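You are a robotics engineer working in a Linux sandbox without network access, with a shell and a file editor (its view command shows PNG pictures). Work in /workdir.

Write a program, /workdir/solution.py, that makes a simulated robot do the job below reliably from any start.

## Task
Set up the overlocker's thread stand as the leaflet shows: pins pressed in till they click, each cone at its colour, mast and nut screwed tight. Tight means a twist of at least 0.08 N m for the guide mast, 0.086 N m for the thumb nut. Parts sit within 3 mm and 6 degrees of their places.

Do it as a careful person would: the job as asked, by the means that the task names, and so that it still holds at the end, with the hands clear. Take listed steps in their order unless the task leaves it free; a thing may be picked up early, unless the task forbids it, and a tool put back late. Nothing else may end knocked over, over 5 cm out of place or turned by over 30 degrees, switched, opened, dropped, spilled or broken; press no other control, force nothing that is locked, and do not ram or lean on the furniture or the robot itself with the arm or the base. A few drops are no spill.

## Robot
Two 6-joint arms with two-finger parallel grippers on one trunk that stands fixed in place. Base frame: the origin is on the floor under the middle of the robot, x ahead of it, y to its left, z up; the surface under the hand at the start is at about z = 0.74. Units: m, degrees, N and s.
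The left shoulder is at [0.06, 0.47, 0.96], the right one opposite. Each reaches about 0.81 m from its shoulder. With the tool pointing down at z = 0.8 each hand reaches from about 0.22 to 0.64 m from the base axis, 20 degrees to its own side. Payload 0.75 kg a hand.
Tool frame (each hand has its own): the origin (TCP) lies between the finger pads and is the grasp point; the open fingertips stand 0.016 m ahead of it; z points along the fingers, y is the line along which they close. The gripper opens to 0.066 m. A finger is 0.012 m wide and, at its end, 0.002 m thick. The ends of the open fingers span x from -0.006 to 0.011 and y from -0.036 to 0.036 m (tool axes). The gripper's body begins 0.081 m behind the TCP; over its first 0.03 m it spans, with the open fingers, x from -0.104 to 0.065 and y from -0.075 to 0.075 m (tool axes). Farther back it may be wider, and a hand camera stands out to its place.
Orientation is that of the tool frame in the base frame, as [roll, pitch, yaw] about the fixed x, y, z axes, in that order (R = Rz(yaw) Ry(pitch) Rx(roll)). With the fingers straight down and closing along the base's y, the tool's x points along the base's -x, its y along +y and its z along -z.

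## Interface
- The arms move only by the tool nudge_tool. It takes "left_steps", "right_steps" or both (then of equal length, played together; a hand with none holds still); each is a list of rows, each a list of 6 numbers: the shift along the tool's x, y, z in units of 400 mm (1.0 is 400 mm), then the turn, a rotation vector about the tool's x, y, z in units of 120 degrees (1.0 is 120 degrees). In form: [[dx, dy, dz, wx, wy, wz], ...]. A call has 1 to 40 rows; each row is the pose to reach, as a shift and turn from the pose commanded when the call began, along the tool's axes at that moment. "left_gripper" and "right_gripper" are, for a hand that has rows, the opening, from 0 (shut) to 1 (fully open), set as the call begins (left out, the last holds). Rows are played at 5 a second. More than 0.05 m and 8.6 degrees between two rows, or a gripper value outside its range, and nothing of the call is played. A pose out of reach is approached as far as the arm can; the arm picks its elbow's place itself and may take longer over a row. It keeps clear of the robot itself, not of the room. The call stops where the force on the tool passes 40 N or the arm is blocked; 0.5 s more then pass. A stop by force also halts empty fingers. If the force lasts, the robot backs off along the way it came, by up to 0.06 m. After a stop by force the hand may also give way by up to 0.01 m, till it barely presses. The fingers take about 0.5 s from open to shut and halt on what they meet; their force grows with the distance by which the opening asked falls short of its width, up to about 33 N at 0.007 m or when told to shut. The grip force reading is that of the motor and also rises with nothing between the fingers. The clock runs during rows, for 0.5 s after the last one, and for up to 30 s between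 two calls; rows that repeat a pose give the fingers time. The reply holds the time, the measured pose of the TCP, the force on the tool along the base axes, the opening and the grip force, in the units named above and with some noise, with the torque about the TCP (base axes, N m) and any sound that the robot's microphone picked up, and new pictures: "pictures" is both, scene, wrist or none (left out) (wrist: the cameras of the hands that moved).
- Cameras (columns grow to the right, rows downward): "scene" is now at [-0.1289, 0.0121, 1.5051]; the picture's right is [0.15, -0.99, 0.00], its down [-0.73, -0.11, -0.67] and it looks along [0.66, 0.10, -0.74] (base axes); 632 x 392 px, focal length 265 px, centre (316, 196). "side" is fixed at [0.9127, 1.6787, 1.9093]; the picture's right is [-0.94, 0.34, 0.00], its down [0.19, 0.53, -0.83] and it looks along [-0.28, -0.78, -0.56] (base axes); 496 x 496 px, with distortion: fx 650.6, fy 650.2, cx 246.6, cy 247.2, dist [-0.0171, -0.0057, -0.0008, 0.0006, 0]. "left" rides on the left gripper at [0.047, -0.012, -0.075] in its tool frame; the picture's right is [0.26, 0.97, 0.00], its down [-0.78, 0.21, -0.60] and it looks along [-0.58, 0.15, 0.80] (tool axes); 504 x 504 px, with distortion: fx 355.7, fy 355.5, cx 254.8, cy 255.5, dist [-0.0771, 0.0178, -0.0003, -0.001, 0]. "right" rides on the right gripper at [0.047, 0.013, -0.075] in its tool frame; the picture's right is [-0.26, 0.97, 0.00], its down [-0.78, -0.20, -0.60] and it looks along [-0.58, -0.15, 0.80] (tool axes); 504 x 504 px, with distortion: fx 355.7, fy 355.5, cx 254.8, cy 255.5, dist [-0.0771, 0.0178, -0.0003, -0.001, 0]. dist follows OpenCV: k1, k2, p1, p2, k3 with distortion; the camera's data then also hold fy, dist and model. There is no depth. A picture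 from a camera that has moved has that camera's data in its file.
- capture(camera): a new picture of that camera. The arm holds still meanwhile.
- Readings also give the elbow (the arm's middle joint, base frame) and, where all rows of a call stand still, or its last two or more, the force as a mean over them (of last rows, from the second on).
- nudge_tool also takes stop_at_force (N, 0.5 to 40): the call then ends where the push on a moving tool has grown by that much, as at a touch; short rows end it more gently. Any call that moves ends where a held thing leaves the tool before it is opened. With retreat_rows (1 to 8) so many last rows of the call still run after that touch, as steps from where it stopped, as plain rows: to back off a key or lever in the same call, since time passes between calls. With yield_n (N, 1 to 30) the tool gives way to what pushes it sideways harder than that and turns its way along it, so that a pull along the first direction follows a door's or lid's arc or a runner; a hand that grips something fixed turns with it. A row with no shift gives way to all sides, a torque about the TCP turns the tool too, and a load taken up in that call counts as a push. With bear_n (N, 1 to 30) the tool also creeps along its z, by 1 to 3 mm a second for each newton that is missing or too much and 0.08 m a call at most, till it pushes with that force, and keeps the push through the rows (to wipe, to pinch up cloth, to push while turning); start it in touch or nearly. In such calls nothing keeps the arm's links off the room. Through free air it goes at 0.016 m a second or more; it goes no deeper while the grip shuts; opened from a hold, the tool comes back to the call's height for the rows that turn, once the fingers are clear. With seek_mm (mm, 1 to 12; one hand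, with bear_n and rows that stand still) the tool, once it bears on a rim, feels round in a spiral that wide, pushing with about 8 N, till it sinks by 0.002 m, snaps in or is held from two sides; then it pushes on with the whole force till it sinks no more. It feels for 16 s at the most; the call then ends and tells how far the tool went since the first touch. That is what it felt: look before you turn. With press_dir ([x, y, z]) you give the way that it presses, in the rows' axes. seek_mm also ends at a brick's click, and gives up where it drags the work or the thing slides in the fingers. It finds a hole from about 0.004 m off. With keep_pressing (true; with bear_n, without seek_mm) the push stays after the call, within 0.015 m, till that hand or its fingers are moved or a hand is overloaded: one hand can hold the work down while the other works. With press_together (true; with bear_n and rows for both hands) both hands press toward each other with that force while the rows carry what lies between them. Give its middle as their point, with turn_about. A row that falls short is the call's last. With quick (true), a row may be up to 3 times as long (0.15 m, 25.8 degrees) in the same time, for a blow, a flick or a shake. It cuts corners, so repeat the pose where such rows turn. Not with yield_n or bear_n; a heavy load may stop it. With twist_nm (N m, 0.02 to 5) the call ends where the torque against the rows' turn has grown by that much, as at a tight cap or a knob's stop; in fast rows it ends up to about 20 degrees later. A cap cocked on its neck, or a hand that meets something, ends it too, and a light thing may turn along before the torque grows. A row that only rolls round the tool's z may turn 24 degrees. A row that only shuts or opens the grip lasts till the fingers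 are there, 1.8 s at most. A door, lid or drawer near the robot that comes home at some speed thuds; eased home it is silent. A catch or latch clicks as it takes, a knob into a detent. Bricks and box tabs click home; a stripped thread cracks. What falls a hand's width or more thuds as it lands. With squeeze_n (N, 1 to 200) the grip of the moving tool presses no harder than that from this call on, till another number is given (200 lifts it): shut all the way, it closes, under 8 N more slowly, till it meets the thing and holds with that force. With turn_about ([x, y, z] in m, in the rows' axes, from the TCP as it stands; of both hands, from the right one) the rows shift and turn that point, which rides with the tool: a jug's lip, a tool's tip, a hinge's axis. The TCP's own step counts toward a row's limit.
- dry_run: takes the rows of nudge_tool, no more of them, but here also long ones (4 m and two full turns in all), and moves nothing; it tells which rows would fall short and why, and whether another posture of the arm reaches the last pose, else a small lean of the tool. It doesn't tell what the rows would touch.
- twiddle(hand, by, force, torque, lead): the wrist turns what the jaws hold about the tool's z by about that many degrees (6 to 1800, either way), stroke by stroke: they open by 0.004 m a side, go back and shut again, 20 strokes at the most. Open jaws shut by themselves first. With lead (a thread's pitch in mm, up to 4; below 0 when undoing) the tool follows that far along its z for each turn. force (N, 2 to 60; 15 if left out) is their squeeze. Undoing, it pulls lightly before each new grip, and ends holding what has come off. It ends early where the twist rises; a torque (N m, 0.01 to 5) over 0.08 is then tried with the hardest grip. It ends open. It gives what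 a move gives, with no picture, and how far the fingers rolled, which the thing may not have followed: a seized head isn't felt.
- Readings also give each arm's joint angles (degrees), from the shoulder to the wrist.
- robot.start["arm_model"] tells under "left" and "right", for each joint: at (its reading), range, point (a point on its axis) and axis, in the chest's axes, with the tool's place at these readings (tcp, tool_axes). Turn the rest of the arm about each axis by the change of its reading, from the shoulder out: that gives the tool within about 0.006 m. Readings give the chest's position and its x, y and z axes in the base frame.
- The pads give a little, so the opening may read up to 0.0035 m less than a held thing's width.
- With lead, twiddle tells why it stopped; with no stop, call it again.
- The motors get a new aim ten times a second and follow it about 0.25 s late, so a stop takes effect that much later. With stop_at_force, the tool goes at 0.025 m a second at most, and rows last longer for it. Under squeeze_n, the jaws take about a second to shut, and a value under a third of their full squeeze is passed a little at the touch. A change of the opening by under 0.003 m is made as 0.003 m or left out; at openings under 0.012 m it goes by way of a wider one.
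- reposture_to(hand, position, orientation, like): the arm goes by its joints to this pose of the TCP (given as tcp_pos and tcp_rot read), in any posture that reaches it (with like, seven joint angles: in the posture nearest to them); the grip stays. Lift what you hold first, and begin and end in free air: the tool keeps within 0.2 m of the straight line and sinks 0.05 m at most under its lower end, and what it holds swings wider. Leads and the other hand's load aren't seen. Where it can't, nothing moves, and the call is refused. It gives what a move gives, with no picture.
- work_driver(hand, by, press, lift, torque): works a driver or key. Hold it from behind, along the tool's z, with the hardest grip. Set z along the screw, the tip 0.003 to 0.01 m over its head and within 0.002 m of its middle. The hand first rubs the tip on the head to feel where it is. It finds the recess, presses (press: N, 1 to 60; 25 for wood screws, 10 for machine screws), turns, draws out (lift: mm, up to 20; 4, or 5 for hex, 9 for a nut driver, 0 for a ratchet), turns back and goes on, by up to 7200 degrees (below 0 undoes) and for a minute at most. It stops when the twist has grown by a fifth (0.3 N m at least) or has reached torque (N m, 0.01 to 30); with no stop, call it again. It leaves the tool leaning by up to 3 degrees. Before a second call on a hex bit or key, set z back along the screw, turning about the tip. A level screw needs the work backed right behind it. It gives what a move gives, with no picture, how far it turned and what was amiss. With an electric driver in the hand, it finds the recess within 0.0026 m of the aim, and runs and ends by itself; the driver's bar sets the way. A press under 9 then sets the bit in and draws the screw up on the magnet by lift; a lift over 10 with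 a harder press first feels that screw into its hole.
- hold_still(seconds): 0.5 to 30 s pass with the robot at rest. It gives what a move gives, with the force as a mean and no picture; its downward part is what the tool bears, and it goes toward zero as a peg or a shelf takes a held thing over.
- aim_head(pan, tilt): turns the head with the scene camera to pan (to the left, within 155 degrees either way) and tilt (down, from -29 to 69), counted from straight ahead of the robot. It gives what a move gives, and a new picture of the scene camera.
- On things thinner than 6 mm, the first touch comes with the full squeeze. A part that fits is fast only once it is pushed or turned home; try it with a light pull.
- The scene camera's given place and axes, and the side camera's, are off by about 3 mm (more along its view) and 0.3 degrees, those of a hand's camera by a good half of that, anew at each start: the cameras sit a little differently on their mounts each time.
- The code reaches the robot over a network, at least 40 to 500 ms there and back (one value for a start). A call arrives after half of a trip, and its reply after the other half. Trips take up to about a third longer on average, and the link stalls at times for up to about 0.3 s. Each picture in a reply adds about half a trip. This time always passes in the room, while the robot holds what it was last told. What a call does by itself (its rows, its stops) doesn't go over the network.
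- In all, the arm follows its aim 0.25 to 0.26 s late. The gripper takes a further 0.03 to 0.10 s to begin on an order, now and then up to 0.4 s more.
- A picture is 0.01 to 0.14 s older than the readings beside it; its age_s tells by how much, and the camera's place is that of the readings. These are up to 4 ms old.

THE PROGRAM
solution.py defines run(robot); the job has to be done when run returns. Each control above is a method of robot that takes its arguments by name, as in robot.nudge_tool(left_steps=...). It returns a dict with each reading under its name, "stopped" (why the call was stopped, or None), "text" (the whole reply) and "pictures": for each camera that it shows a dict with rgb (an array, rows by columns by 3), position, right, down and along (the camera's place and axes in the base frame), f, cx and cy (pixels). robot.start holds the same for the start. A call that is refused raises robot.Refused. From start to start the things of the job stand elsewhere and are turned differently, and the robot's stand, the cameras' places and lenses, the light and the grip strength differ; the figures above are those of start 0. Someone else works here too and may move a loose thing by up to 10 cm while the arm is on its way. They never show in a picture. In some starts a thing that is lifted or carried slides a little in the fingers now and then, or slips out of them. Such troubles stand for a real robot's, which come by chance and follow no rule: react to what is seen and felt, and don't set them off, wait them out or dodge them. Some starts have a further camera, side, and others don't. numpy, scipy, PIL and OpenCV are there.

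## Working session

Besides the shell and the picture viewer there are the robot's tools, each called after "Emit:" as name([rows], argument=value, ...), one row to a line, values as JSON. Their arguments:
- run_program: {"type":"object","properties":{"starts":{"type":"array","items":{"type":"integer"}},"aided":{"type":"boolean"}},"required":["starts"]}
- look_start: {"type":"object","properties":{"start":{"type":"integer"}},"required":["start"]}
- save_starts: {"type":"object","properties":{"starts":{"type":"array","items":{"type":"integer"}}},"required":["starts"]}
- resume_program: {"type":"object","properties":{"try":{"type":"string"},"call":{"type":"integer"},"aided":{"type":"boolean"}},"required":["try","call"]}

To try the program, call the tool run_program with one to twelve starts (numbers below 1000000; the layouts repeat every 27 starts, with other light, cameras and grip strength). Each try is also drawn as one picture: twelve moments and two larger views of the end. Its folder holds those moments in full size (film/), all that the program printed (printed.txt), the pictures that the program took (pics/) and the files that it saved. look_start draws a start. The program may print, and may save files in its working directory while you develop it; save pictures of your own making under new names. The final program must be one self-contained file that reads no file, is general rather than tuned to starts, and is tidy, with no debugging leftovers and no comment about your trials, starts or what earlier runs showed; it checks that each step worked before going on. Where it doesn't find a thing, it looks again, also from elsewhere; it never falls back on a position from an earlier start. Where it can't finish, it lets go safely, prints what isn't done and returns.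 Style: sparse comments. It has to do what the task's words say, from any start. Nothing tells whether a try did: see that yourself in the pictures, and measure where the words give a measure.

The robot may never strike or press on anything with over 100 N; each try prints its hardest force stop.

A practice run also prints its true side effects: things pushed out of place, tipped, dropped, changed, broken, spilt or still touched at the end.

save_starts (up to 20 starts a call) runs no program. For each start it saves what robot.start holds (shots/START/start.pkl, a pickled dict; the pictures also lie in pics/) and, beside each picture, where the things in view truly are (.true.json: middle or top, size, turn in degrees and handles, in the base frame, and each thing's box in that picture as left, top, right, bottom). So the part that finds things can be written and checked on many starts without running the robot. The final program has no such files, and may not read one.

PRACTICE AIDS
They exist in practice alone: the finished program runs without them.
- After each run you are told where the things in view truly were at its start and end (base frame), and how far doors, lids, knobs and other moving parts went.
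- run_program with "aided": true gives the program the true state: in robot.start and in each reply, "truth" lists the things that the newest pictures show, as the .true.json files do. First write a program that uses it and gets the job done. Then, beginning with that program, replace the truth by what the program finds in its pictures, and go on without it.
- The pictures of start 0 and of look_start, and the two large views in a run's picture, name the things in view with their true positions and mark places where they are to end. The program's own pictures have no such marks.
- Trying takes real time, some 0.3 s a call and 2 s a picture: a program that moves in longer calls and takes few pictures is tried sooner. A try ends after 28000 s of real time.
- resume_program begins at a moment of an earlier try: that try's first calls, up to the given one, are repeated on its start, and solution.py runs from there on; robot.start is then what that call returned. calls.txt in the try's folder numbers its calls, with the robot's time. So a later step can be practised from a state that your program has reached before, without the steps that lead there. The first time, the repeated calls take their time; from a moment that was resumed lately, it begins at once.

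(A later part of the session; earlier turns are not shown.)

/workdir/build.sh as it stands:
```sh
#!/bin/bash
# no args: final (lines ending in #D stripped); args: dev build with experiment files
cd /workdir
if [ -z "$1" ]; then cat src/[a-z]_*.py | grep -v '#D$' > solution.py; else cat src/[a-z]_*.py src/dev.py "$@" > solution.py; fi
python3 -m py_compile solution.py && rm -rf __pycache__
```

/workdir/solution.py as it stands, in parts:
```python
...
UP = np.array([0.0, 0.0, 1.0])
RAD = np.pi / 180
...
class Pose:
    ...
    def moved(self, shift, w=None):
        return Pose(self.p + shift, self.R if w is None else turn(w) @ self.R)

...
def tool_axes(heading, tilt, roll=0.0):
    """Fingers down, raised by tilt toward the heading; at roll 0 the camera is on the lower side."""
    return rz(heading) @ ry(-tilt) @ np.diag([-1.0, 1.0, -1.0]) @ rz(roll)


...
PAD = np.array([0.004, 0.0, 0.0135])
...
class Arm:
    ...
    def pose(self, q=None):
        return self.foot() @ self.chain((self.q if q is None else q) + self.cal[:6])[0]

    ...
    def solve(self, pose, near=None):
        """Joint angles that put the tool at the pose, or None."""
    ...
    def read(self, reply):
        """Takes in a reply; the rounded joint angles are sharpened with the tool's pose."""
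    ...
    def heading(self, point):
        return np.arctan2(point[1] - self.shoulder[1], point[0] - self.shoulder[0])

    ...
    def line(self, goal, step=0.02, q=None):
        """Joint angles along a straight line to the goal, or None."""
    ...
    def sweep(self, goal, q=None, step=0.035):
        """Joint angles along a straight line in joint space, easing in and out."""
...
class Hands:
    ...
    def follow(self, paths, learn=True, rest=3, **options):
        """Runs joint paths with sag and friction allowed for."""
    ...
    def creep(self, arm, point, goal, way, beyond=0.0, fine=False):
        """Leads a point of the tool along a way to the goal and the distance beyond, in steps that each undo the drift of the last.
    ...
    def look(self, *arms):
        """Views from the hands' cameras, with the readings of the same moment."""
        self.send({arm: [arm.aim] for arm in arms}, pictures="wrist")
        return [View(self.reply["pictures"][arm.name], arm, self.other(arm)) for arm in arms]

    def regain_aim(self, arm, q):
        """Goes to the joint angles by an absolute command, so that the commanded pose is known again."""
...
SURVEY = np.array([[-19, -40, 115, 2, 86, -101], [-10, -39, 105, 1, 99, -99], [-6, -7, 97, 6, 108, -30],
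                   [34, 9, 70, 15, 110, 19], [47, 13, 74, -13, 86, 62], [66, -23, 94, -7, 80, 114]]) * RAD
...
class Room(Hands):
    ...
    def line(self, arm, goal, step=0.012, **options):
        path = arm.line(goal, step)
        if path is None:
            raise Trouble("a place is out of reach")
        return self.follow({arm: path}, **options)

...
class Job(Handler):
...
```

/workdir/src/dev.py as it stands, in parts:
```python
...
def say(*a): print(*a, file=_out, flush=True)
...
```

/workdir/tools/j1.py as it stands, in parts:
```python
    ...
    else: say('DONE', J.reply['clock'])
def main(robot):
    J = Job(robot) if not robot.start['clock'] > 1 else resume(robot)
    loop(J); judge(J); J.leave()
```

Emit:
run_program(starts=[29,30,40,36,17,19,23,24,26], aided=true)

```text
start 29: the program ran to its end; ended at 0 s after 0 calls; force stops 0; side effects: none; picture: runs/052_start29/film.png
truly, at the start (base frame, m): stand base middle [0.546, 0.117, 0.756], turned 1.0 degrees; cone holder middle [0.309, 0.183, 0.757], turned -66.0 degrees; overlock cone middle [0.557, -0.254, 0.792], turned -2.0 degrees; cone holder middle [0.302, 0.294, 0.757], turned -120.0 degrees; overlock cone middle [0.452, -0.088, 0.792], turned -154.0 degrees; cone holder middle [0.317, 0.048, 0.757], turned -85.0 degrees; overlock cone middle [0.404, -0.199, 0.792], turned -122.0 degrees; cone holder middle [0.359, -0.068, 0.757], turned -152.0 degrees; overlock cone middle [0.574, -0.112, 0.792], turned 113.0 degrees; thread guide middle [0.43, 0.435, 0.758], turned -79.0 degrees; spool pin middle [0.629, 0.417, 0.791], turned -81.0 degrees; spool pin middle [0.635, 0.378, 0.791], turned -81.0 degrees; spool pin middle [0.642, 0.339, 0.791], turned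 -81.0 degrees; spool pin middle [0.648, 0.299, 0.791], turned -81.0 degrees; guide mast middle [0.656, 0.252, 0.858], turned -81.0 degrees; thumb nut middle [0.31, -0.205, 0.75], turned 143.0 degrees
truly, at the end (base frame, m): stand base middle [0.546, 0.117, 0.756], turned 1.0 degrees; cone holder middle [0.309, 0.183, 0.757], turned -66.0 degrees; overlock cone middle [0.557, -0.254, 0.792], turned -2.0 degrees; cone holder middle [0.302, 0.294, 0.757], turned -120.0 degrees; overlock cone middle [0.452, -0.088, 0.792], turned -154.0 degrees; cone holder middle [0.317, 0.048, 0.757], turned -85.0 degrees; overlock cone middle [0.404, -0.199, 0.792], turned -122.0 degrees; cone holder middle [0.359, -0.068, 0.757], turned -152.0 degrees; overlock cone middle [0.574, -0.112, 0.792], turned 113.0 degrees; thread guide middle [0.43, 0.435, 0.758], turned -79.0 degrees; spool pin middle [0.629, 0.417, 0.791], turned -81.0 degrees; spool pin middle [0.635, 0.378, 0.791], turned -81.0 degrees; spool pin middle [0.642, 0.339, 0.791], turned -81.0 degrees; spool pin middle [0.648, 0.299, 0.791], turned -81.0 degrees; guide mast middle [0.656, 0.252, 0.858], turned -81.0 degrees; thumb nut middle [0.31, -0.205, 0.75], turned 143.0 degrees
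EXC

start 30: the program ran to its end; ended at 0 s after 0 calls; force stops 0; side effects: none; picture: runs/052_start30/film.png
truly, at the start (base frame, m): stand base middle [0.539, -0.063, 0.756], turned 9.0 degrees; cone holder middle [0.326, 0.114, 0.757], turned -89.0 degrees; overlock cone middle [0.589, -0.354, 0.792], turned 111.0 degrees; cone holder middle [0.324, -0.019, 0.757], turned -161.0 degrees; overlock cone middle [0.448, -0.266, 0.792], turned 163.0 degrees; cone holder middle [0.329, -0.159, 0.757], turned 95.0 degrees; overlock cone middle [0.44, -0.416, 0.792], turned -177.0 degrees; cone holder middle [0.325, -0.258, 0.757], turned -11.0 degrees; overlock cone middle [0.59, -0.254, 0.792], turned -53.0 degrees; thread guide middle [0.463, 0.215, 0.76], turned -68.0 degrees; spool pin middle [0.61, 0.282, 0.791], turned -85.0 degrees; spool pin middle [0.613, 0.242, 0.791], turned -85.0 degrees; spool pin middle [0.617, 0.202, 0.791], turned -85.0 degrees; spool pin middle [0.62, 0.163, 0.791], turned -85.0 degrees; guide mast middle [0.625, 0.115, 0.858], turned -85.0 degrees; thumb nut middle [0.349, -0.462, 0.75], turned -126.0 degrees
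truly, at the end (base frame, m): stand base middle [0.539, -0.063, 0.756], turned 9.0 degrees; cone holder middle [0.326, 0.114, 0.757], turned -89.0 degrees; overlock cone middle [0.589, -0.354, 0.792], turned 111.0 degrees; cone holder middle [0.324, -0.019, 0.757], turned -161.0 degrees; overlock cone middle [0.448, -0.266, 0.792], turned 163.0 degrees; cone holder middle [0.329, -0.159, 0.757], turned 95.0 degrees; overlock cone middle [0.44, -0.416, 0.792], turned -177.0 degrees; cone holder middle [0.325, -0.258, 0.757], turned -11.0 degrees; overlock cone middle [0.59, -0.254, 0.792], turned -53.0 degrees; thread guide middle [0.463, 0.215, 0.76], turned -68.0 degrees; spool pin middle [0.61, 0.282, 0.791], turned -85.0 degrees; spool pin middle [0.613, 0.242, 0.791], turned -85.0 degrees; spool pin middle [0.617, 0.202, 0.791], turned -85.0 degrees; spool pin middle [0.62, 0.163, 0.791], turned -85.0 degrees; guide mast middle [0.625, 0.115, 0.858], turned -85.0 degrees; thumb nut middle [0.349, -0.462, 0.75], turned -126.0 degrees
EXC

start 40: the program ran to its end; ended at 0 s after 0 calls; force stops 0; side effects: none; picture: runs/052_start40/film.png
truly, at the start (base frame, m): stand base middle [0.524, -0.017, 0.756], turned -158.0 degrees; cone holder middle [0.331, 0.265, 0.757], turned -47.0 degrees; overlock cone middle [0.729, -0.409, 0.792], turned 77.0 degrees; cone holder middle [0.304, 0.168, 0.757], turned 82.0 degrees; overlock cone middle [0.431, -0.199, 0.792], turned -82.0 degrees; cone holder middle [0.288, -0.022, 0.757], turned 10.0 degrees; overlock cone middle [0.532, -0.451, 0.792], turned 95.0 degrees; cone holder middle [0.394, -0.333, 0.757], turned -152.0 degrees; overlock cone middle [0.595, -0.248, 0.792],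 turned 12.0 degrees; thread guide middle [0.446, 0.252, 0.758], turned -96.0 degrees; spool pin middle [0.556, 0.323, 0.791], turned -90.0 degrees; spool pin middle [0.555, 0.283, 0.791], turned -90.0 degrees; spool pin middle [0.555, 0.243, 0.791], turned -90.0 degrees; spool pin middle [0.555, 0.203, 0.791], turned -90.0 degrees; guide mast middle [0.554, 0.155, 0.858], turned -90.0 degrees; thumb nut middle [0.316, -0.279, 0.75], turned 122.0 degrees
truly, at the end (base frame, m): stand base middle [0.524, -0.017, 0.756], turned -158.0 degrees; cone holder middle [0.331, 0.265, 0.757], turned -47.0 degrees; overlock cone middle [0.729, -0.409, 0.792], turned 77.0 degrees; cone holder middle [0.304, 0.168, 0.757], turned 82.0 degrees; overlock cone middle [0.431, -0.199, 0.792], turned -82.0 degrees; cone holder middle [0.288, -0.022, 0.757], turned 10.0 degrees; overlock cone middle [0.532, -0.451, 0.792], turned 95.0 degrees; cone holder middle [0.394, -0.333, 0.757], turned -152.0 degrees; overlock cone middle [0.595, -0.248, 0.792], turned 12.0 degrees; thread guide middle [0.446, 0.252, 0.758], turned -96.0 degrees; spool pin middle [0.556, 0.323, 0.791], turned -90.0 degrees; spool pin middle [0.555, 0.283, 0.791], turned -90.0 degrees; spool pin middle [0.555, 0.243, 0.791], turned -90.0 degrees; spool pin middle [0.555, 0.203, 0.791], turned -90.0 degrees; guide mast middle [0.554, 0.155, 0.858], turned -90.0 degrees; thumb nut middle [0.316, -0.279, 0.75], turned 122.0 degrees
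EXC

start 36: the program ran to its end; ended at 0 s after 0 calls; force stops 0; side effects: none; picture: runs/052_start36/film.png
truly, at the start (base frame, m): stand base middle [0.542, 0.031, 0.756], turned -83.0 degrees; cone holder middle [0.347, 0.198, 0.757], turned -145.0 degrees; overlock cone middle [0.697, -0.258, 0.792], turned 100.0 degrees; cone holder middle [0.344, 0.0, 0.757], turned -110.0 degrees; overlock cone middle [0.47, -0.213, 0.792], turned -68.0 degrees; cone holder middle [0.386, -0.101, 0.757], turned 59.0 degrees; overlock cone middle [0.399, -0.37, 0.792], turned -133.0 degrees; cone holder middle [0.363, -0.232, 0.757], turned 156.0 degrees; overlock cone middle [0.588, -0.269, 0.792], turned -177.0 degrees; thread guide middle [0.323, 0.386, 0.746], turned 98.0 degrees; spool pin middle [0.654, 0.437, 0.791], turned -102.0 degrees; spool pin middle [0.646, 0.398, 0.791], turned -102.0 degrees; spool pin middle [0.637, 0.358, 0.791], turned -102.0 degrees; spool pin middle [0.629, 0.319, 0.791], turned -102.0 degrees; guide mast middle [0.619, 0.272, 0.858], turned -102.0 degrees; thumb nut middle [0.306, -0.111, 0.75], turned -54.0 degrees
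truly, at the end (base frame, m): stand base middle [0.542, 0.031, 0.756], turned -83.0 degrees; cone holder middle [0.347, 0.198, 0.757], turned -145.0 degrees; overlock cone middle [0.697, -0.258, 0.792], turned 100.0 degrees; cone holder middle [0.344, 0.0, 0.757], turned -110.0 degrees; overlock cone middle [0.47, -0.213, 0.792], turned -68.0 degrees; cone holder middle [0.386, -0.101, 0.757], turned 59.0 degrees; overlock cone middle [0.399, -0.37, 0.792], turned -133.0 degrees; cone holder middle [0.363, -0.232, 0.757], turned 156.0 degrees; overlock cone middle [0.588, -0.269, 0.792], turned -177.0 degrees; thread guide middle [0.323, 0.386, 0.746], turned 98.0 degrees; spool pin middle [0.654, 0.437, 0.791], turned -102.0 degrees; spool pin middle [0.646, 0.398, 0.791], turned -102.0 degrees; spool pin middle [0.637, 0.358, 0.791], turned -102.0 degrees; spool pin middle [0.629, 0.319, 0.791], turned -102.0 degrees; guide mast middle [0.619, 0.272, 0.858], turned -102.0 degrees; thumb nut middle [0.306, -0.111, 0.75], turned -54.0 degrees
EXC

start 17: the program ran to its end; ended at 0 s after 0 calls; force stops 0; side effects: none; picture: runs/052_start17/film.png
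truly, at the start (base frame, m): stand base middle [0.433, 0.009, 0.756], turned 92.0 degrees; cone holder middle [0.298, 0.023, 0.757], turned 159.0 degrees; overlock cone middle [0.5, -0.334, 0.792], turned -64.0 degrees; cone holder middle [0.284, 0.267, 0.757], turned -166.0 degrees; overlock cone middle [0.405, -0.239, 0.792], turned 121.0 degrees; cone holder middle [0.583, -0.029, 0.757], turned -165.0 degrees; overlock cone middle [0.308, -0.371, 0.792], turned -37.0 degrees; cone holder middle [0.61, -0.146, 0.757], turned -26.0 degrees; overlock cone middle [0.507, -0.236, 0.792], turned 14.0 degrees; thread guide middle [0.413, 0.355, 0.758], turned -91.0 degrees; spool pin middle [0.617, 0.322, 0.791], turned -97.0 degrees; spool pin middle [0.612, 0.282, 0.791], turned -97.0 degrees; spool pin middle [0.607, 0.242, 0.791], turned -97.0 degrees; spool pin middle [0.601, 0.203, 0.791], turned -97.0 degrees; guide mast middle [0.595, 0.155, 0.858], turned -97.0 degrees; thumb nut middle [0.266, -0.215, 0.75], turned -51.0 degrees
truly, at the end (base frame, m): stand base middle [0.433, 0.009, 0.756], turned 92.0 degrees; cone holder middle [0.298, 0.023, 0.757], turned 159.0 degrees; overlock cone middle [0.5, -0.334, 0.792], turned -64.0 degrees; cone holder middle [0.284, 0.267, 0.757], turned -166.0 degrees; overlock cone middle [0.405, -0.239, 0.792], turned 121.0 degrees; cone holder middle [0.583, -0.029, 0.757], turned -165.0 degrees; overlock cone middle [0.308, -0.371, 0.792], turned -37.0 degrees; cone holder middle [0.61, -0.146, 0.757], turned -26.0 degrees; overlock cone middle [0.507, -0.236, 0.792], turned 14.0 degrees; thread guide middle [0.413, 0.355, 0.758], turned -91.0 degrees; spool pin middle [0.617, 0.322, 0.791], turned -97.0 degrees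; spool pin middle [0.612, 0.282, 0.791], turned -97.0 degrees; spool pin middle [0.607, 0.242, 0.791], turned -97.0 degrees; spool pin middle [0.601, 0.203, 0.791], turned -97.0 degrees; guide mast middle [0.595, 0.155, 0.858], turned -97.0 degrees; thumb nut middle [0.266, -0.215, 0.75], turned -51.0 degrees
EXC

start 19: the program ran to its end; ended at 0 s after 0 calls; force stops 0; side effects: none; picture: runs/052_start19/film.png
truly, at the start (base frame, m): stand base middle [0.597, -0.082, 0.756], turned 94.0 degrees; cone holder middle [0.29, 0.076, 0.757], turned 74.0 degrees; overlock cone middle [0.592, -0.507, 0.792], turned 164.0 degrees; cone holder middle [0.408, -0.023, 0.757], turned -96.0 degrees; overlock cone middle [0.441, -0.261, 0.792], turned 38.0 degrees; cone holder middle [0.377, -0.116, 0.757], turned -87.0 degrees; overlock cone middle [0.42, -0.449, 0.792], turned -87.0 degrees; cone holder middle [0.473, -0.128, 0.757], turned 70.0 degrees; overlock cone middle [0.576, -0.351, 0.792], turned -124.0 degrees; thread guide middle [0.383, 0.293, 0.756], turned -57.0 degrees; spool pin middle [0.571, 0.325, 0.791], turned -76.0 degrees; spool pin middle [0.581, 0.286, 0.791], turned -76.0 degrees; spool pin middle [0.591, 0.247, 0.791], turned -76.0 degrees; spool pin middle [0.601, 0.209, 0.791], turned -76.0 degrees; guide mast middle [0.613, 0.162, 0.858], turned -76.0 degrees; thumb nut middle [0.427, -0.335, 0.75], turned 14.0 degrees
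truly, at the end (base frame, m): stand base middle [0.597, -0.082, 0.756], turned 94.0 degrees; cone holder middle [0.29, 0.076, 0.757], turned 74.0 degrees; overlock cone middle [0.592, -0.507, 0.792], turned 164.0 degrees; cone holder middle [0.408, -0.023, 0.757], turned -96.0 degrees; overlock cone middle [0.441, -0.261, 0.792], turned 38.0 degrees; cone holder middle [0.377, -0.116, 0.757], turned -87.0 degrees; overlock cone middle [0.42, -0.449, 0.792], turned -87.0 degrees; cone holder middle [0.473, -0.128, 0.757], turned 70.0 degrees; overlock cone middle [0.576, -0.351, 0.792], turned -124.0 degrees; thread guide middle [0.383, 0.293, 0.756], turned -57.0 degrees; spool pin middle [0.571, 0.325, 0.791], turned -76.0 degrees; spool pin middle [0.581, 0.286, 0.791], turned -76.0 degrees; spool pin middle [0.591, 0.247, 0.791], turned -76.0 degrees; spool pin middle [0.601, 0.209, 0.791], turned -76.0 degrees; guide mast middle [0.613, 0.162, 0.858], turned -76.0 degrees; thumb nut middle [0.427, -0.335, 0.75], turned 14.0 degrees
EXC

start 23: the program ran to its end; ended at 0 s after 0 calls; force stops 0; side effects: none; picture: runs/052_start23/film.png
truly, at the start (base frame, m): stand base middle [0.553, -0.05, 0.756], turned 89.0 degrees; cone holder middle [0.309, 0.182, 0.757], turned 142.0 degrees; overlock cone middle [0.608, -0.448, 0.792], turned 161.0 degrees; cone holder middle [0.346, 0.013, 0.757], turned 19.0 degrees; overlock cone middle [0.42, -0.332, 0.792], turned -109.0 degrees; cone holder middle [0.302, -0.345, 0.757], turned -99.0 degrees; overlock cone middle [0.506, -0.44, 0.792], turned -31.0 degrees; cone holder middle [0.398, -0.143, 0.757], turned -62.0 degrees; overlock cone middle [0.553, -0.336, 0.792], turned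 -21.0 degrees; thread guide middle [0.442, 0.266, 0.753], turned 89.0 degrees; spool pin middle [0.635, 0.345, 0.791], turned -85.0 degrees; spool pin middle [0.638, 0.305, 0.791], turned -85.0 degrees; spool pin middle [0.642, 0.265, 0.791], turned -85.0 degrees; spool pin middle [0.645, 0.225, 0.791], turned -85.0 degrees; guide mast middle [0.649, 0.177, 0.858], turned -85.0 degrees; thumb nut middle [0.31, -0.231, 0.75], turned 109.0 degrees
truly, at the end (base frame, m): stand base middle [0.553, -0.05, 0.756], turned 89.0 degrees; cone holder middle [0.309, 0.182, 0.757], turned 142.0 degrees; overlock cone middle [0.608, -0.448, 0.792], turned 161.0 degrees; cone holder middle [0.346, 0.013, 0.757], turned 19.0 degrees; overlock cone middle [0.42, -0.332, 0.792], turned -109.0 degrees; cone holder middle [0.302, -0.345, 0.757], turned -99.0 degrees; overlock cone middle [0.506, -0.44, 0.792], turned -31.0 degrees; cone holder middle [0.398, -0.143, 0.757], turned -62.0 degrees; overlock cone middle [0.553, -0.336, 0.792], turned -21.0 degrees; thread guide middle [0.442, 0.266, 0.753], turned 89.0 degrees; spool pin middle [0.635, 0.345, 0.791], turned -85.0 degrees; spool pin middle [0.638, 0.305, 0.791], turned -85.0 degrees; spool pin middle [0.642, 0.265, 0.791], turned -85.0 degrees; spool pin middle [0.645, 0.225, 0.791], turned -85.0 degrees; guide mast middle [0.649, 0.177, 0.858], turned -85.0 degrees; thumb nut middle [0.31, -0.231, 0.75], turned 109.0 degrees
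EXC

start 24: the program ran to its end; ended at 0 s after 0 calls; force stops 0; side effects: none; picture: runs/052_start24/film.png
truly, at the start (base frame, m): stand base middle [0.49, 0.103, 0.756], turned -93.0 degrees; cone holder middle [0.65, 0.036, 0.757], turned -62.0 degrees; overlock cone middle [0.679, -0.223, 0.792], turned -53.0 degrees; cone holder middle [0.356, 0.088, 0.757], turned -172.0 degrees; overlock cone middle [0.406, -0.14, 0.792], turned -16.0 degrees; cone holder middle [0.367, 0.2, 0.757], turned -103.0 degrees; overlock cone middle [0.462, -0.285, 0.792], turned 5.0 degrees; cone holder middle [0.559, -0.326, 0.757], turned 80.0 degrees; overlock cone middle [0.634, -0.094, 0.792], turned 121.0 degrees; thread guide middle [0.47, 0.454, 0.758], turned -74.0 degrees; spool pin middle [0.652, 0.447, 0.791], turned -97.0 degrees; spool pin middle [0.647, 0.407, 0.791], turned -97.0 degrees; spool pin middle [0.642, 0.368, 0.791], turned -97.0 degrees; spool pin middle [0.637, 0.328, 0.791], turned -97.0 degrees; guide mast middle [0.631, 0.28, 0.858], turned -97.0 degrees; thumb nut middle [0.368, -0.231, 0.75], turned -125.0 degrees
truly, at the end (base frame, m): stand base middle [0.49, 0.103, 0.756], turned -93.0 degrees; cone holder middle [0.65, 0.036, 0.757], turned -62.0 degrees; overlock cone middle [0.679, -0.223, 0.792], turned -53.0 degrees; cone holder middle [0.356, 0.088, 0.757], turned -172.0 degrees; overlock cone middle [0.406, -0.14, 0.792], turned -16.0 degrees; cone holder middle [0.367, 0.2, 0.757], turned -103.0 degrees; overlock cone middle [0.462, -0.285, 0.792], turned 5.0 degrees; cone holder middle [0.559, -0.326, 0.757], turned 80.0 degrees; overlock cone middle [0.634, -0.094, 0.792], turned 121.0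 degrees; thread guide middle [0.47, 0.454, 0.758], turned -74.0 degrees; spool pin middle [0.652, 0.447, 0.791], turned -97.0 degrees; spool pin middle [0.647, 0.407, 0.791], turned -97.0 degrees; spool pin middle [0.642, 0.368, 0.791], turned -97.0 degrees; spool pin middle [0.637, 0.328, 0.791], turned -97.0 degrees; guide mast middle [0.631, 0.28, 0.858], turned -97.0 degrees; thumb nut middle [0.368, -0.231, 0.75], turned -125.0 degrees
EXC

start 26: the program ran to its end; ended at 0 s after 0 calls; force stops 0; side effects: none; picture: runs/052_start26/film.png
truly, at the start (base frame, m): stand base middle [0.491, 0.017, 0.756], turned -15.0 degrees; cone holder middle [0.317, 0.261, 0.757], turned -169.0 degrees; overlock cone middle [0.592, -0.349, 0.792], turned 66.0 degrees; cone holder middle [0.266, 0.028, 0.757], turned 33.0 degrees; overlock cone middle [0.348, -0.257, 0.792], turned -71.0 degrees; cone holder middle [0.273, -0.123, 0.757], turned 81.0 degrees; overlock cone middle [0.416, -0.381, 0.792], turned 15.0 degrees; cone holder middle [0.465, -0.166, 0.757], turned 88.0 degrees; overlock cone middle [0.577, -0.15, 0.792], turned -102.0 degrees; thread guide middle [0.443, 0.319, 0.758], turned -81.0 degrees; spool pin middle [0.564, 0.363, 0.791], turned -76.0 degrees; spool pin middle [0.573, 0.324, 0.791], turned -76.0 degrees; spool pin middle [0.583, 0.285, 0.791], turned -76.0 degrees; spool pin middle [0.592, 0.246, 0.791], turned -76.0 degrees; guide mast middle [0.604, 0.2, 0.858], turned -76.0 degrees; thumb nut middle [0.255, -0.258, 0.75], turned -168.0 degrees
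truly, at the end (base frame, m): stand base middle [0.491, 0.017, 0.756], turned -15.0 degrees; cone holder middle [0.317, 0.261, 0.757], turned -169.0 degrees; overlock cone middle [0.592, -0.349, 0.792], turned 66.0 degrees; cone holder middle [0.266, 0.028, 0.757], turned 33.0 degrees; overlock cone middle [0.348, -0.257, 0.792], turned -71.0 degrees; cone holder middle [0.273, -0.123, 0.757], turned 81.0 degrees; overlock cone middle [0.416, -0.381, 0.792], turned 15.0 degrees; cone holder middle [0.465, -0.166, 0.757], turned 88.0 degrees; overlock cone middle [0.577, -0.15, 0.792], turned -102.0 degrees; thread guide middle [0.443, 0.319, 0.758], turned -81.0 degrees; spool pin middle [0.564, 0.363, 0.791], turned -76.0 degrees; spool pin middle [0.573, 0.324, 0.791], turned -76.0 degrees; spool pin middle [0.583, 0.285, 0.791], turned -76.0 degrees; spool pin middle [0.592, 0.246, 0.791], turned -76.0 degrees; guide mast middle [0.604, 0.2, 0.858], turned -76.0 degrees; thumb nut middle [0.255, -0.258, 0.75], turned -168.0 degrees
EXC
```

```bash
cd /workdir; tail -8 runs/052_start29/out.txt
```

```text
  File "solution.py", line 2291, in run
    try: main(robot)
         ~~~~^^^^^^^
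  File "solution.py", line 2323, in main
    loop(J, until=lambda w: 'holder' in w); judge(J)
    ^^^^
NameError: name 'loop' is not defined
```

```bash
cd /workdir; python3 - <<'E'
s=open('tools/j1.py').read(); i=s.index('def main')
open('src/dev.py','a').write(s[:i]); open('tools/j1.py','w').write(s[i:])
E
cat tools/j1.py; cat > tools/j0.py <<'E'
def main(robot):
    J = Job(robot)
    for arm in J.arms: J.regain_aim(arm, SURVEY[0])
    for k in range(2):
        v = J.look(*J.arms); say(len(v), J.reply['clock'], [(x.pose.p - J.reply['pictures'][x.arm.name]['position']) * 1e3 for x in v])
        v = J.look(J.left); say(list(J.reply['pictures']), J.reply['clock'])
    a = J.left; P = Pose((0.45, 0.15, 0.95), tool_axes(a.heading([0.45, 0.15]), 35 * RAD))
    J.follow({a: a.sweep(a.solve(P.moved(UP * 0.03)))})
    for fine in (False, True):
        J.follow({a: a.line(P.moved(UP * 0.022), 0.008)}); J.look(a); J.follow({a: a.line(P.moved(UP * 0.012), 0.008)})
        say(J.creep(a, PAD, P(PAD), -UP, 0.004 * fine, fine), J.reply['clock'])
E
./build.sh tools/j0.py; python3 -m pyflakes solution.py 2>/dev/null | head
```

```text
def main(robot):
    J = Job(robot) if not robot.start['clock'] > 1 else resume(robot)
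    loop(J); judge(J); J.leave()
```

Emit:
run_program(starts=[29], aided=true)

```text
start 29: the program ran to its end; ended at 74 s after 33 calls; force stops 0; side effects: none; picture: runs/053_start29/film.png
truly, at the start (base frame, m): stand base middle [0.546, 0.117, 0.756], turned 1.0 degrees; cone holder middle [0.309, 0.183, 0.757], turned -66.0 degrees; overlock cone middle [0.557, -0.254, 0.792], turned -2.0 degrees; cone holder middle [0.302, 0.294, 0.757], turned -120.0 degrees; overlock cone middle [0.452, -0.088, 0.792], turned -154.0 degrees; cone holder middle [0.317, 0.048, 0.757], turned -85.0 degrees; overlock cone middle [0.404, -0.199, 0.792], turned -122.0 degrees; cone holder middle [0.359, -0.068, 0.757], turned -152.0 degrees; overlock cone middle [0.574, -0.112, 0.792], turned 113.0 degrees; thread guide middle [0.43, 0.435, 0.758], turned -79.0 degrees; spool pin middle [0.629, 0.417, 0.791], turned -81.0 degrees; spool pin middle [0.635, 0.378, 0.791], turned -81.0 degrees; spool pin middle [0.642, 0.339, 0.791], turned -81.0 degrees; spool pin middle [0.648, 0.299, 0.791], turned -81.0 degrees; guide mast middle [0.656, 0.252, 0.858], turned -81.0 degrees; thumb nut middle [0.31, -0.205, 0.75], turned 143.0 degrees
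truly, at the end (base frame, m): stand base middle [0.546, 0.117, 0.756], turned 1.0 degrees; cone holder middle [0.309, 0.183, 0.757], turned -66.0 degrees; overlock cone middle [0.557, -0.254, 0.792], turned -2.0 degrees; cone holder middle [0.302, 0.294, 0.757], turned -120.0 degrees; overlock cone middle [0.452, -0.088, 0.792], turned -154.0 degrees; cone holder middle [0.317, 0.048, 0.757], turned -85.0 degrees; overlock cone middle [0.404, -0.199, 0.792], turned -122.0 degrees; cone holder middle [0.359, -0.068, 0.757], turned -152.0 degrees; overlock cone middle [0.574, -0.112, 0.792], turned 113.0 degrees; thread guide middle [0.43, 0.435, 0.758], turned -79.0 degrees; spool pin middle [0.629, 0.417, 0.791], turned -81.0 degrees; spool pin middle [0.635, 0.378, 0.791], turned -81.0 degrees; spool pin middle [0.642, 0.339, 0.791], turned -81.0 degrees; spool pin middle [0.648, 0.299, 0.791], turned -81.0 degrees; guide mast middle [0.656, 0.252, 0.858], turned -81.0 degrees; thumb nut middle [0.31, -0.205, 0.75], turned 143.0 degrees
```

```bash
cd /workdir; cat runs/053_start29/out.txt
```

```text
2 6.6 [array([ 0.11, -0.6 ,  0.03]), array([ 0.78, -0.02,  0.02])]
['left'] 7.9
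2 9.1 [array([ 0.  , -0.6 ,  0.14]), array([0.62, 0.02, 0.03])]
['left'] 10.5
      creep [  0.11   0.14 -12.92] 0.0 [ 2.2 -0.1  4.9]
      creep [ 0.29  0.06 -8.93] 0.0 [-5.5  3.8  0.8]
      creep [ 0.1   0.23 -6.62] 0.7 [-7.3  6.  -0.1]
      creep [ 0.23  0.63 -4.72] 1.0 [ 3.2 -0.7  3.7]
      creep [ 0.21  0.66 -2.8 ] 1.0 [-4.8  3.8  1. ]
      creep [ 0.27  0.9  -1.2 ] 1.3 [ 2.9 -2.5  4.2]
      creep [ 0.52 -0.3  -0.35] 1.5 [ 0.4 -1.7  0.7]
-0.00035486065877865514 27.6
      creep [ -1.38   0.24 -12.82] 0.0 [ 1.3 -2.6  5.7]
      creep [-0.57 -0.49 -9.73] 0.0 [ 1.5 -1.5  5.1]
      creep [ 0.38  0.41 -6.18] 0.0 [-3.7  4.5  2. ]
      creep [ 0.32  0.36 -4.39] 0.3 [-5.7  3.9  0.6]
      creep [ 0.02  0.18 -4.02] 0.8 [ 0.2 -0.5  2.3]
      creep [-0.17 -0.12 -3.6 ] 1.2 [-1.  -0.1  2.2]
      creep [-0.01 -0.25 -2.99] 1.4 [ 2.4 -2.5  2.3]
      creep [-0.08  0.01 -2.47] 1.6 [ 1.8 -1.3  3.4]
      creep [ 0.09 -0.21 -1.7 ] 1.6 [ 1.1 -0.5  1.9]
      creep [ 0.59 -0.17 -0.36] 1.0 [ 1.7 -1.   3.4]
      creep [ 0.11  0.21 -0.22] 1.6 [-1.3  1.   2.9]
      creep [ 0.1  -0.09  0.4 ] 1.8 [-2.3  0.4  1.7]
      creep [ 0.12 -0.25  1.02] 1.9 [ 1.2 -0.5  2.7]
      creep [0.23 0.17 1.86] 1.7 [0.6 1.5 3.6]
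      creep [ 0.66 -0.44  4.41] 1.0 [ 2.  -1.   4.4]
0.0044062282795734875 74.0
```

```bash
cd /workdir; ./build.sh tools/j1.py
```

```text
(no output)
```

Emit:
run_program(starts=[29,30,40,36,17,19,23,24,26], aided=true)

```text
start 29: the program ran to its end; ended at 2420 s after 947 calls; force stops 0; side effects: none; picture: runs/054_start29/film.png
truly, at the start (base frame, m): stand base middle [0.546, 0.117, 0.756], turned 1.0 degrees; cone holder middle [0.309, 0.183, 0.757], turned -66.0 degrees; overlock cone middle [0.557, -0.254, 0.792], turned -2.0 degrees; cone holder middle [0.302, 0.294, 0.757], turned -120.0 degrees; overlock cone middle [0.452, -0.088, 0.792], turned -154.0 degrees; cone holder middle [0.317, 0.048, 0.757], turned -85.0 degrees; overlock cone middle [0.404, -0.199, 0.792], turned -122.0 degrees; cone holder middle [0.359, -0.068, 0.757], turned -152.0 degrees; overlock cone middle [0.574, -0.112, 0.792], turned 113.0 degrees; thread guide middle [0.43, 0.435, 0.758], turned -79.0 degrees; spool pin middle [0.629, 0.417, 0.791], turned -81.0 degrees; spool pin middle [0.635, 0.378, 0.791], turned -81.0 degrees; spool pin middle [0.642, 0.339, 0.791], turned -81.0 degrees; spool pin middle [0.648, 0.299, 0.791], turned -81.0 degrees; guide mast middle [0.656, 0.252, 0.858], turned -81.0 degrees; thumb nut middle [0.31, -0.205, 0.75], turned 143.0 degrees
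truly, at the end (base frame, m): stand base middle [0.441, 0.103, 0.756], turned 17.0 degrees; overlock cone middle [0.344, 0.056, 0.814], turned 40.0 degrees; overlock cone middle [0.411, 0.077, 0.814], turned -111.0 degrees; cone holder middle [0.548, 0.12, 0.775], turned -66.0 degrees; overlock cone middle [0.479, 0.098, 0.814], turned 136.0 degrees; overlock cone middle [0.549, 0.12, 0.814], turned 100.0 degrees; thread guide middle [0.435, 0.117, 0.964], turned 15.0 degrees; guide mast middle [0.428, 0.143, 0.87], turned -124.0 degrees; thumb nut middle [0.428, 0.143, 0.98], turned 161.0 degrees; guide rest middle [0.423, 0.434, 0.746], turned -79.0 degrees

start 30: the program ran to its end; ended at 2204 s after 922 calls; force stops 0; side effects: none; picture: runs/054_start30/film.png
truly, at the start (base frame, m): stand base middle [0.539, -0.063, 0.756], turned 9.0 degrees; cone holder middle [0.326, 0.114, 0.757], turned -89.0 degrees; overlock cone middle [0.589, -0.354, 0.792], turned 111.0 degrees; cone holder middle [0.324, -0.019, 0.757], turned -161.0 degrees; overlock cone middle [0.448, -0.266, 0.792], turned 163.0 degrees; cone holder middle [0.329, -0.159, 0.757], turned 95.0 degrees; overlock cone middle [0.44, -0.416, 0.792], turned -177.0 degrees; cone holder middle [0.325, -0.258, 0.757], turned -11.0 degrees; overlock cone middle [0.59, -0.254, 0.792], turned -53.0 degrees; thread guide middle [0.463, 0.215, 0.76], turned -68.0 degrees; spool pin middle [0.61, 0.282, 0.791], turned -85.0 degrees; spool pin middle [0.613, 0.242, 0.791], turned -85.0 degrees; spool pin middle [0.617, 0.202, 0.791], turned -85.0 degrees; spool pin middle [0.62, 0.163, 0.791], turned -85.0 degrees; guide mast middle [0.625, 0.115, 0.858], turned -85.0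 degrees; thumb nut middle [0.349, -0.462, 0.75], turned -126.0 degrees
truly, at the end (base frame, m): stand base middle [0.412, -0.072, 0.756], turned 40.0 degrees; cone holder middle [0.505, -0.014, 0.775], turned 131.0 degrees; overlock cone middle [0.34, -0.152, 0.814], turned 141.0 degrees; cone holder middle [0.449, -0.062, 0.775], turned -109.0 degrees; overlock cone middle [0.395, -0.106, 0.814], turned 167.0 degrees; cone holder middle [0.395, -0.108, 0.775], turned -165.0 degrees; overlock cone middle [0.45, -0.061, 0.814], turned 164.0 degrees; cone holder middle [0.34, -0.153, 0.775], turned -69.0 degrees; overlock cone middle [0.505, -0.014, 0.814], turned 28.0 degrees; thread guide middle [0.401, -0.06, 0.964], turned 40.0 degrees; guide mast middle [0.384, -0.04, 0.87], turned -104.0 degrees; thumb nut middle [0.384, -0.04, 0.98], turned -152.0 degrees

start 40: the program ran to its end; ended at 2185 s after 944 calls; force stops 0; side effects: none; picture: runs/054_start40/film.png
truly, at the start (base frame, m): stand base middle [0.524, -0.017, 0.756], turned -158.0 degrees; cone holder middle [0.331, 0.265, 0.757], turned -47.0 degrees; overlock cone middle [0.729, -0.409, 0.792], turned 77.0 degrees; cone holder middle [0.304, 0.168, 0.757], turned 82.0 degrees; overlock cone middle [0.431, -0.199, 0.792], turned -82.0 degrees; cone holder middle [0.288, -0.022, 0.757], turned 10.0 degrees; overlock cone middle [0.532, -0.451, 0.792], turned 95.0 degrees; cone holder middle [0.394, -0.333, 0.757], turned -152.0 degrees; overlock cone middle [0.595, -0.248, 0.792], turned 12.0 degrees; thread guide middle [0.446, 0.252, 0.758], turned -96.0 degrees; spool pin middle [0.556, 0.323, 0.791], turned -90.0 degrees; spool pin middle [0.555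, 0.283, 0.791], turned -90.0 degrees; spool pin middle [0.555, 0.243, 0.791], turned -90.0 degrees; spool pin middle [0.555, 0.203, 0.791], turned -90.0 degrees; guide mast middle [0.554, 0.155, 0.858], turned -90.0 degrees; thumb nut middle [0.316, -0.279, 0.75], turned 122.0 degrees
truly, at the end (base frame, m): stand base middle [0.401, -0.05, 0.756], turned -178.0 degrees; cone holder middle [0.293, -0.038, 0.775], turned -132.0 degrees; overlock cone middle [0.508, -0.031, 0.814], turned 138.0 degrees; cone holder middle [0.436, -0.034, 0.775], turned -98.0 degrees; overlock cone middle [0.437, -0.033, 0.814], turned 120.0 degrees; cone holder middle [0.508, -0.03, 0.775], turned -49.0 degrees; overlock cone middle [0.364, -0.035, 0.814], turned 87.0 degrees; cone holder middle [0.364, -0.035, 0.775], turned 17.0 degrees; overlock cone middle [0.293, -0.037, 0.814], turned 38.0 degrees; thread guide middle [0.402, -0.066, 0.964], turned 180.0 degrees; guide mast middle [0.402, -0.092, 0.87], turned -124.0 degrees; thumb nut middle [0.402, -0.092, 0.98], turned 8.0 degrees; guide rest middle [0.439, 0.253, 0.746], turned -96.0 degrees

start 36: the program ran to its end; ended at 2785 s after 1154 calls; force stops 0; side effects: none; picture: runs/054_start36/film.png
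truly, at the start (base frame, m): stand base middle [0.542, 0.031, 0.756], turned -83.0 degrees; cone holder middle [0.347, 0.198, 0.757], turned -145.0 degrees; overlock cone middle [0.697, -0.258, 0.792], turned 100.0 degrees; cone holder middle [0.344, 0.0, 0.757], turned -110.0 degrees; overlock cone middle [0.47, -0.213, 0.792], turned -68.0 degrees; cone holder middle [0.386, -0.101, 0.757], turned 59.0 degrees; overlock cone middle [0.399, -0.37, 0.792], turned -133.0 degrees; cone holder middle [0.363, -0.232, 0.757], turned 156.0 degrees; overlock cone middle [0.588, -0.269, 0.792], turned -177.0 degrees; thread guide middle [0.323, 0.386, 0.746], turned 98.0 degrees; spool pin middle [0.654, 0.437, 0.791], turned -102.0 degrees; spool pin middle [0.646, 0.398, 0.791], turned -102.0 degrees; spool pin middle [0.637, 0.358, 0.791], turned -102.0 degrees; spool pin middle [0.629, 0.319, 0.791], turned -102.0 degrees; guide mast middle [0.619, 0.272, 0.858], turned -102.0 degrees; thumb nut middle [0.306, -0.111, 0.75], turned -54.0 degrees
truly, at the end (base frame, m): stand base middle [0.377, 0.074, 0.756], turned -53.0 degrees; overlock cone middle [0.298, 0.148, 0.814], turned 118.0 degrees; overlock cone middle [0.342, 0.092, 0.814], turned 49.0 degrees; cone holder middle [0.298, 0.15, 0.775], turned 139.0 degrees; overlock cone middle [0.386, 0.035, 0.814], turned 35.0 degrees; cone holder middle [0.43, -0.022, 0.775], turned -137.0 degrees; overlock cone middle [0.429, -0.022, 0.814], turned -129.0 degrees; thread guide middle [0.389, 0.083, 0.964], turned -51.0 degrees; guide mast middle [0.41, 0.099, 0.87], turned -104.0 degrees; thumb nut middle [0.41, 0.099, 0.98], turned 37.0 degrees; guide rest middle [0.429, 0.355, 0.746], turned -90.0 degrees

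start 17: the program ran to its end; ended at 2011 s after 910 calls; force stops 0; side effects: none; picture: runs/054_start17/film.png
truly, at the start (base frame, m): stand base middle [0.433, 0.009, 0.756], turned 92.0 degrees; cone holder middle [0.298, 0.023, 0.757], turned 159.0 degrees; overlock cone middle [0.5, -0.334, 0.792], turned -64.0 degrees; cone holder middle [0.284, 0.267, 0.757], turned -166.0 degrees; overlock cone middle [0.405, -0.239, 0.792], turned 121.0 degrees; cone holder middle [0.583, -0.029, 0.757], turned -165.0 degrees; overlock cone middle [0.308, -0.371, 0.792], turned -37.0 degrees; cone holder middle [0.61, -0.146, 0.757], turned -26.0 degrees; overlock cone middle [0.507, -0.236, 0.792], turned 14.0 degrees; thread guide middle [0.413, 0.355, 0.758], turned -91.0 degrees; spool pin middle [0.617, 0.322, 0.791], turned -97.0 degrees; spool pin middle [0.612, 0.282, 0.791], turned -97.0 degrees; spool pin middle [0.607, 0.242, 0.791], turned -97.0 degrees; spool pin middle [0.601, 0.203, 0.791], turned -97.0 degrees; guide mast middle [0.595, 0.155, 0.858], turned -97.0 degrees; thumb nut middle [0.266, -0.215, 0.75], turned -51.0 degrees
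truly, at the end (base frame, m): stand base middle [0.364, 0.046, 0.756], turned 79.0 degrees; overlock cone middle [0.359, -0.064, 0.814], turned -26.0 degrees; overlock cone middle [0.373, 0.008, 0.814], turned 129.0 degrees; cone holder middle [0.359, -0.063, 0.775], turned -56.0 degrees; overlock cone middle [0.386, 0.079, 0.814], turned -64.0 degrees; overlock cone middle [0.4, 0.151, 0.814], turned 43.0 degrees; thread guide middle [0.349, 0.048, 0.964], turned 79.0 degrees; guide mast middle [0.322, 0.054, 0.87], turned -115.0 degrees; thumb nut middle [0.322, 0.054, 0.98], turned 104.0 degrees; guide rest middle [0.406, 0.355, 0.746], turned -91.0 degrees

start 19: the program ran to its end; ended at 3082 s after 1154 calls; force stops 0; side effects: none; picture: runs/054_start19/film.png
truly, at the start (base frame, m): stand base middle [0.597, -0.082, 0.756], turned 94.0 degrees; cone holder middle [0.29, 0.076, 0.757], turned 74.0 degrees; overlock cone middle [0.592, -0.507, 0.792], turned 164.0 degrees; cone holder middle [0.408, -0.023, 0.757], turned -96.0 degrees; overlock cone middle [0.441, -0.261, 0.792], turned 38.0 degrees; cone holder middle [0.377, -0.116, 0.757], turned -87.0 degrees; overlock cone middle [0.42, -0.449, 0.792], turned -87.0 degrees; cone holder middle [0.473, -0.128, 0.757], turned 70.0 degrees; overlock cone middle [0.576, -0.351, 0.792], turned -124.0 degrees; thread guide middle [0.383, 0.293, 0.756], turned -57.0 degrees; spool pin middle [0.571, 0.325, 0.791], turned -76.0 degrees; spool pin middle [0.581, 0.286, 0.791], turned -76.0 degrees; spool pin middle [0.591, 0.247, 0.791], turned -76.0 degrees; spool pin middle [0.601, 0.209, 0.791], turned -76.0 degrees; guide mast middle [0.613, 0.162, 0.858], turned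 -76.0 degrees; thumb nut middle [0.427, -0.335, 0.75], turned 14.0 degrees
truly, at the end (base frame, m): stand base middle [0.355, 0.009, 0.756], turned 71.0 degrees; overlock cone middle [0.334, -0.099, 0.814], turned -126.0 degrees; cone holder middle [0.334, -0.098, 0.775], turned -75.0 degrees; overlock cone middle [0.358, -0.03, 0.814], turned 52.0 degrees; overlock cone middle [0.383, 0.039, 0.814], turned -97.0 degrees; overlock cone middle [0.406, 0.105, 0.814], turned 39.0 degrees; thread guide middle [0.34, 0.014, 0.964], turned 71.0 degrees; guide mast middle [0.315, 0.023, 0.87], turned -127.0 degrees; thumb nut middle [0.315, 0.023, 0.98], turned -138.0 degrees

start 23: the program ran to its end; ended at 2447 s after 1103 calls; force stops 0; side effects: none; picture: runs/054_start23/film.png
truly, at the start (base frame, m): stand base middle [0.553, -0.05, 0.756], turned 89.0 degrees; cone holder middle [0.309, 0.182, 0.757], turned 142.0 degrees; overlock cone middle [0.608, -0.448, 0.792], turned 161.0 degrees; cone holder middle [0.346, 0.013, 0.757], turned 19.0 degrees; overlock cone middle [0.42, -0.332, 0.792], turned -109.0 degrees; cone holder middle [0.302, -0.345, 0.757], turned -99.0 degrees; overlock cone middle [0.506, -0.44, 0.792], turned -31.0 degrees; cone holder middle [0.398, -0.143, 0.757], turned -62.0 degrees; overlock cone middle [0.553, -0.336, 0.792], turned -21.0 degrees; thread guide middle [0.442, 0.266, 0.753], turned 89.0 degrees; spool pin middle [0.635, 0.345, 0.791], turned -85.0 degrees; spool pin middle [0.638, 0.305, 0.791], turned -85.0 degrees; spool pin middle [0.642, 0.265, 0.791], turned -85.0 degrees; spool pin middle [0.645, 0.225, 0.791], turned -85.0 degrees; guide mast middle [0.649, 0.177, 0.858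], turned -85.0 degrees; thumb nut middle [0.31, -0.231, 0.75], turned 109.0 degrees
truly, at the end (base frame, m): stand base middle [0.342, 0.026, 0.756], turned 69.0 degrees; overlock cone middle [0.317, -0.08, 0.814], turned -118.0 degrees; overlock cone middle [0.344, -0.012, 0.814], turned -174.0 degrees; cone holder middle [0.318, -0.08, 0.775], turned 175.0 degrees; overlock cone middle [0.371, 0.055, 0.814], turned -28.0 degrees; overlock cone middle [0.397, 0.121, 0.814], turned -56.0 degrees; thread guide middle [0.327, 0.031, 0.964], turned 69.0 degrees; guide mast middle [0.303, 0.042, 0.87], turned -101.0 degrees; thumb nut middle [0.303, 0.042, 0.98], turned -62.0 degrees

start 24: the program ran to its end; ended at 2380 s after 979 calls; force stops 0; side effects: none; picture: runs/054_start24/film.png
truly, at the start (base frame, m): stand base middle [0.49, 0.103, 0.756], turned -93.0 degrees; cone holder middle [0.65, 0.036, 0.757], turned -62.0 degrees; overlock cone middle [0.679, -0.223, 0.792], turned -53.0 degrees; cone holder middle [0.356, 0.088, 0.757], turned -172.0 degrees; overlock cone middle [0.406, -0.14, 0.792], turned -16.0 degrees; cone holder middle [0.367, 0.2, 0.757], turned -103.0 degrees; overlock cone middle [0.462, -0.285, 0.792], turned 5.0 degrees; cone holder middle [0.559, -0.326, 0.757], turned 80.0 degrees; overlock cone middle [0.634, -0.094, 0.792], turned 121.0 degrees; thread guide middle [0.47, 0.454, 0.758], turned -74.0 degrees; spool pin middle [0.652, 0.447, 0.791], turned -97.0 degrees; spool pin middle [0.647, 0.407, 0.791], turned -97.0 degrees; spool pin middle [0.642, 0.368, 0.791], turned -97.0 degrees; spool pin middle [0.637, 0.328, 0.791], turned -97.0 degrees; guide mast middle [0.631, 0.28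, 0.858], turned -97.0 degrees; thumb nut middle [0.368, -0.231, 0.75], turned -125.0 degrees
truly, at the end (base frame, m): stand base middle [0.398, 0.146, 0.756], turned -69.0 degrees; cone holder middle [0.421, 0.039, 0.775], turned 0.0 degrees; overlock cone middle [0.346, 0.241, 0.814], turned -123.0 degrees; overlock cone middle [0.372, 0.175, 0.814], turned 117.0 degrees; overlock cone middle [0.396, 0.106, 0.814], turned 164.0 degrees; overlock cone middle [0.422, 0.039, 0.814], turned 159.0 degrees; thread guide middle [0.412, 0.152, 0.964], turned -71.0 degrees; guide mast middle [0.438, 0.16, 0.87], turned -131.0 degrees; thumb nut middle [0.438, 0.16, 0.98], turned -50.0 degrees; guide rest middle [0.463, 0.452, 0.746], turned -74.0 degrees

start 26: the program ran to its end; ended at 2104 s after 888 calls; force stops 0; side effects: none; picture: runs/054_start26/film.png
truly, at the start (base frame, m): stand base middle [0.491, 0.017, 0.756], turned -15.0 degrees; cone holder middle [0.317, 0.261, 0.757], turned -169.0 degrees; overlock cone middle [0.592, -0.349, 0.792], turned 66.0 degrees; cone holder middle [0.266, 0.028, 0.757], turned 33.0 degrees; overlock cone middle [0.348, -0.257, 0.792], turned -71.0 degrees; cone holder middle [0.273, -0.123, 0.757], turned 81.0 degrees; overlock cone middle [0.416, -0.381, 0.792], turned 15.0 degrees; cone holder middle [0.465, -0.166, 0.757], turned 88.0 degrees; overlock cone middle [0.577, -0.15, 0.792], turned -102.0 degrees; thread guide middle [0.443, 0.319, 0.758], turned -81.0 degrees; spool pin middle [0.564, 0.363, 0.791], turned -76.0 degrees; spool pin middle [0.573, 0.324, 0.791], turned -76.0 degrees; spool pin middle [0.583, 0.285, 0.791], turned -76.0 degrees; spool pin middle [0.592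, 0.246, 0.791], turned -76.0 degrees; guide mast middle [0.604, 0.2, 0.858], turned -76.0 degrees; thumb nut middle [0.255, -0.258, 0.75], turned -168.0 degrees
truly, at the end (base frame, m): stand base middle [0.417, 0.094, 0.756], turned -1.0 degrees; cone holder middle [0.381, 0.078, 0.775], turned 34.0 degrees; overlock cone middle [0.309, 0.08, 0.814], turned 113.0 degrees; cone holder middle [0.525, 0.076, 0.775], turned -29.0 degrees; overlock cone middle [0.381, 0.08, 0.814], turned 180.0 degrees; cone holder middle [0.452, 0.077, 0.775], turned -41.0 degrees; overlock cone middle [0.453, 0.078, 0.814], turned -71.0 degrees; cone holder middle [0.309, 0.079, 0.775], turned 63.0 degrees; overlock cone middle [0.524, 0.077, 0.814], turned -126.0 degrees; thread guide middle [0.417, 0.109, 0.964], turned -1.0 degrees; guide mast middle [0.417, 0.136, 0.87], turned -75.0 degrees; thumb nut middle [0.417, 0.135, 0.98], turned 27.0 degrees; guide rest middle [0.436, 0.318, 0.746], turned -81.0 degrees
```

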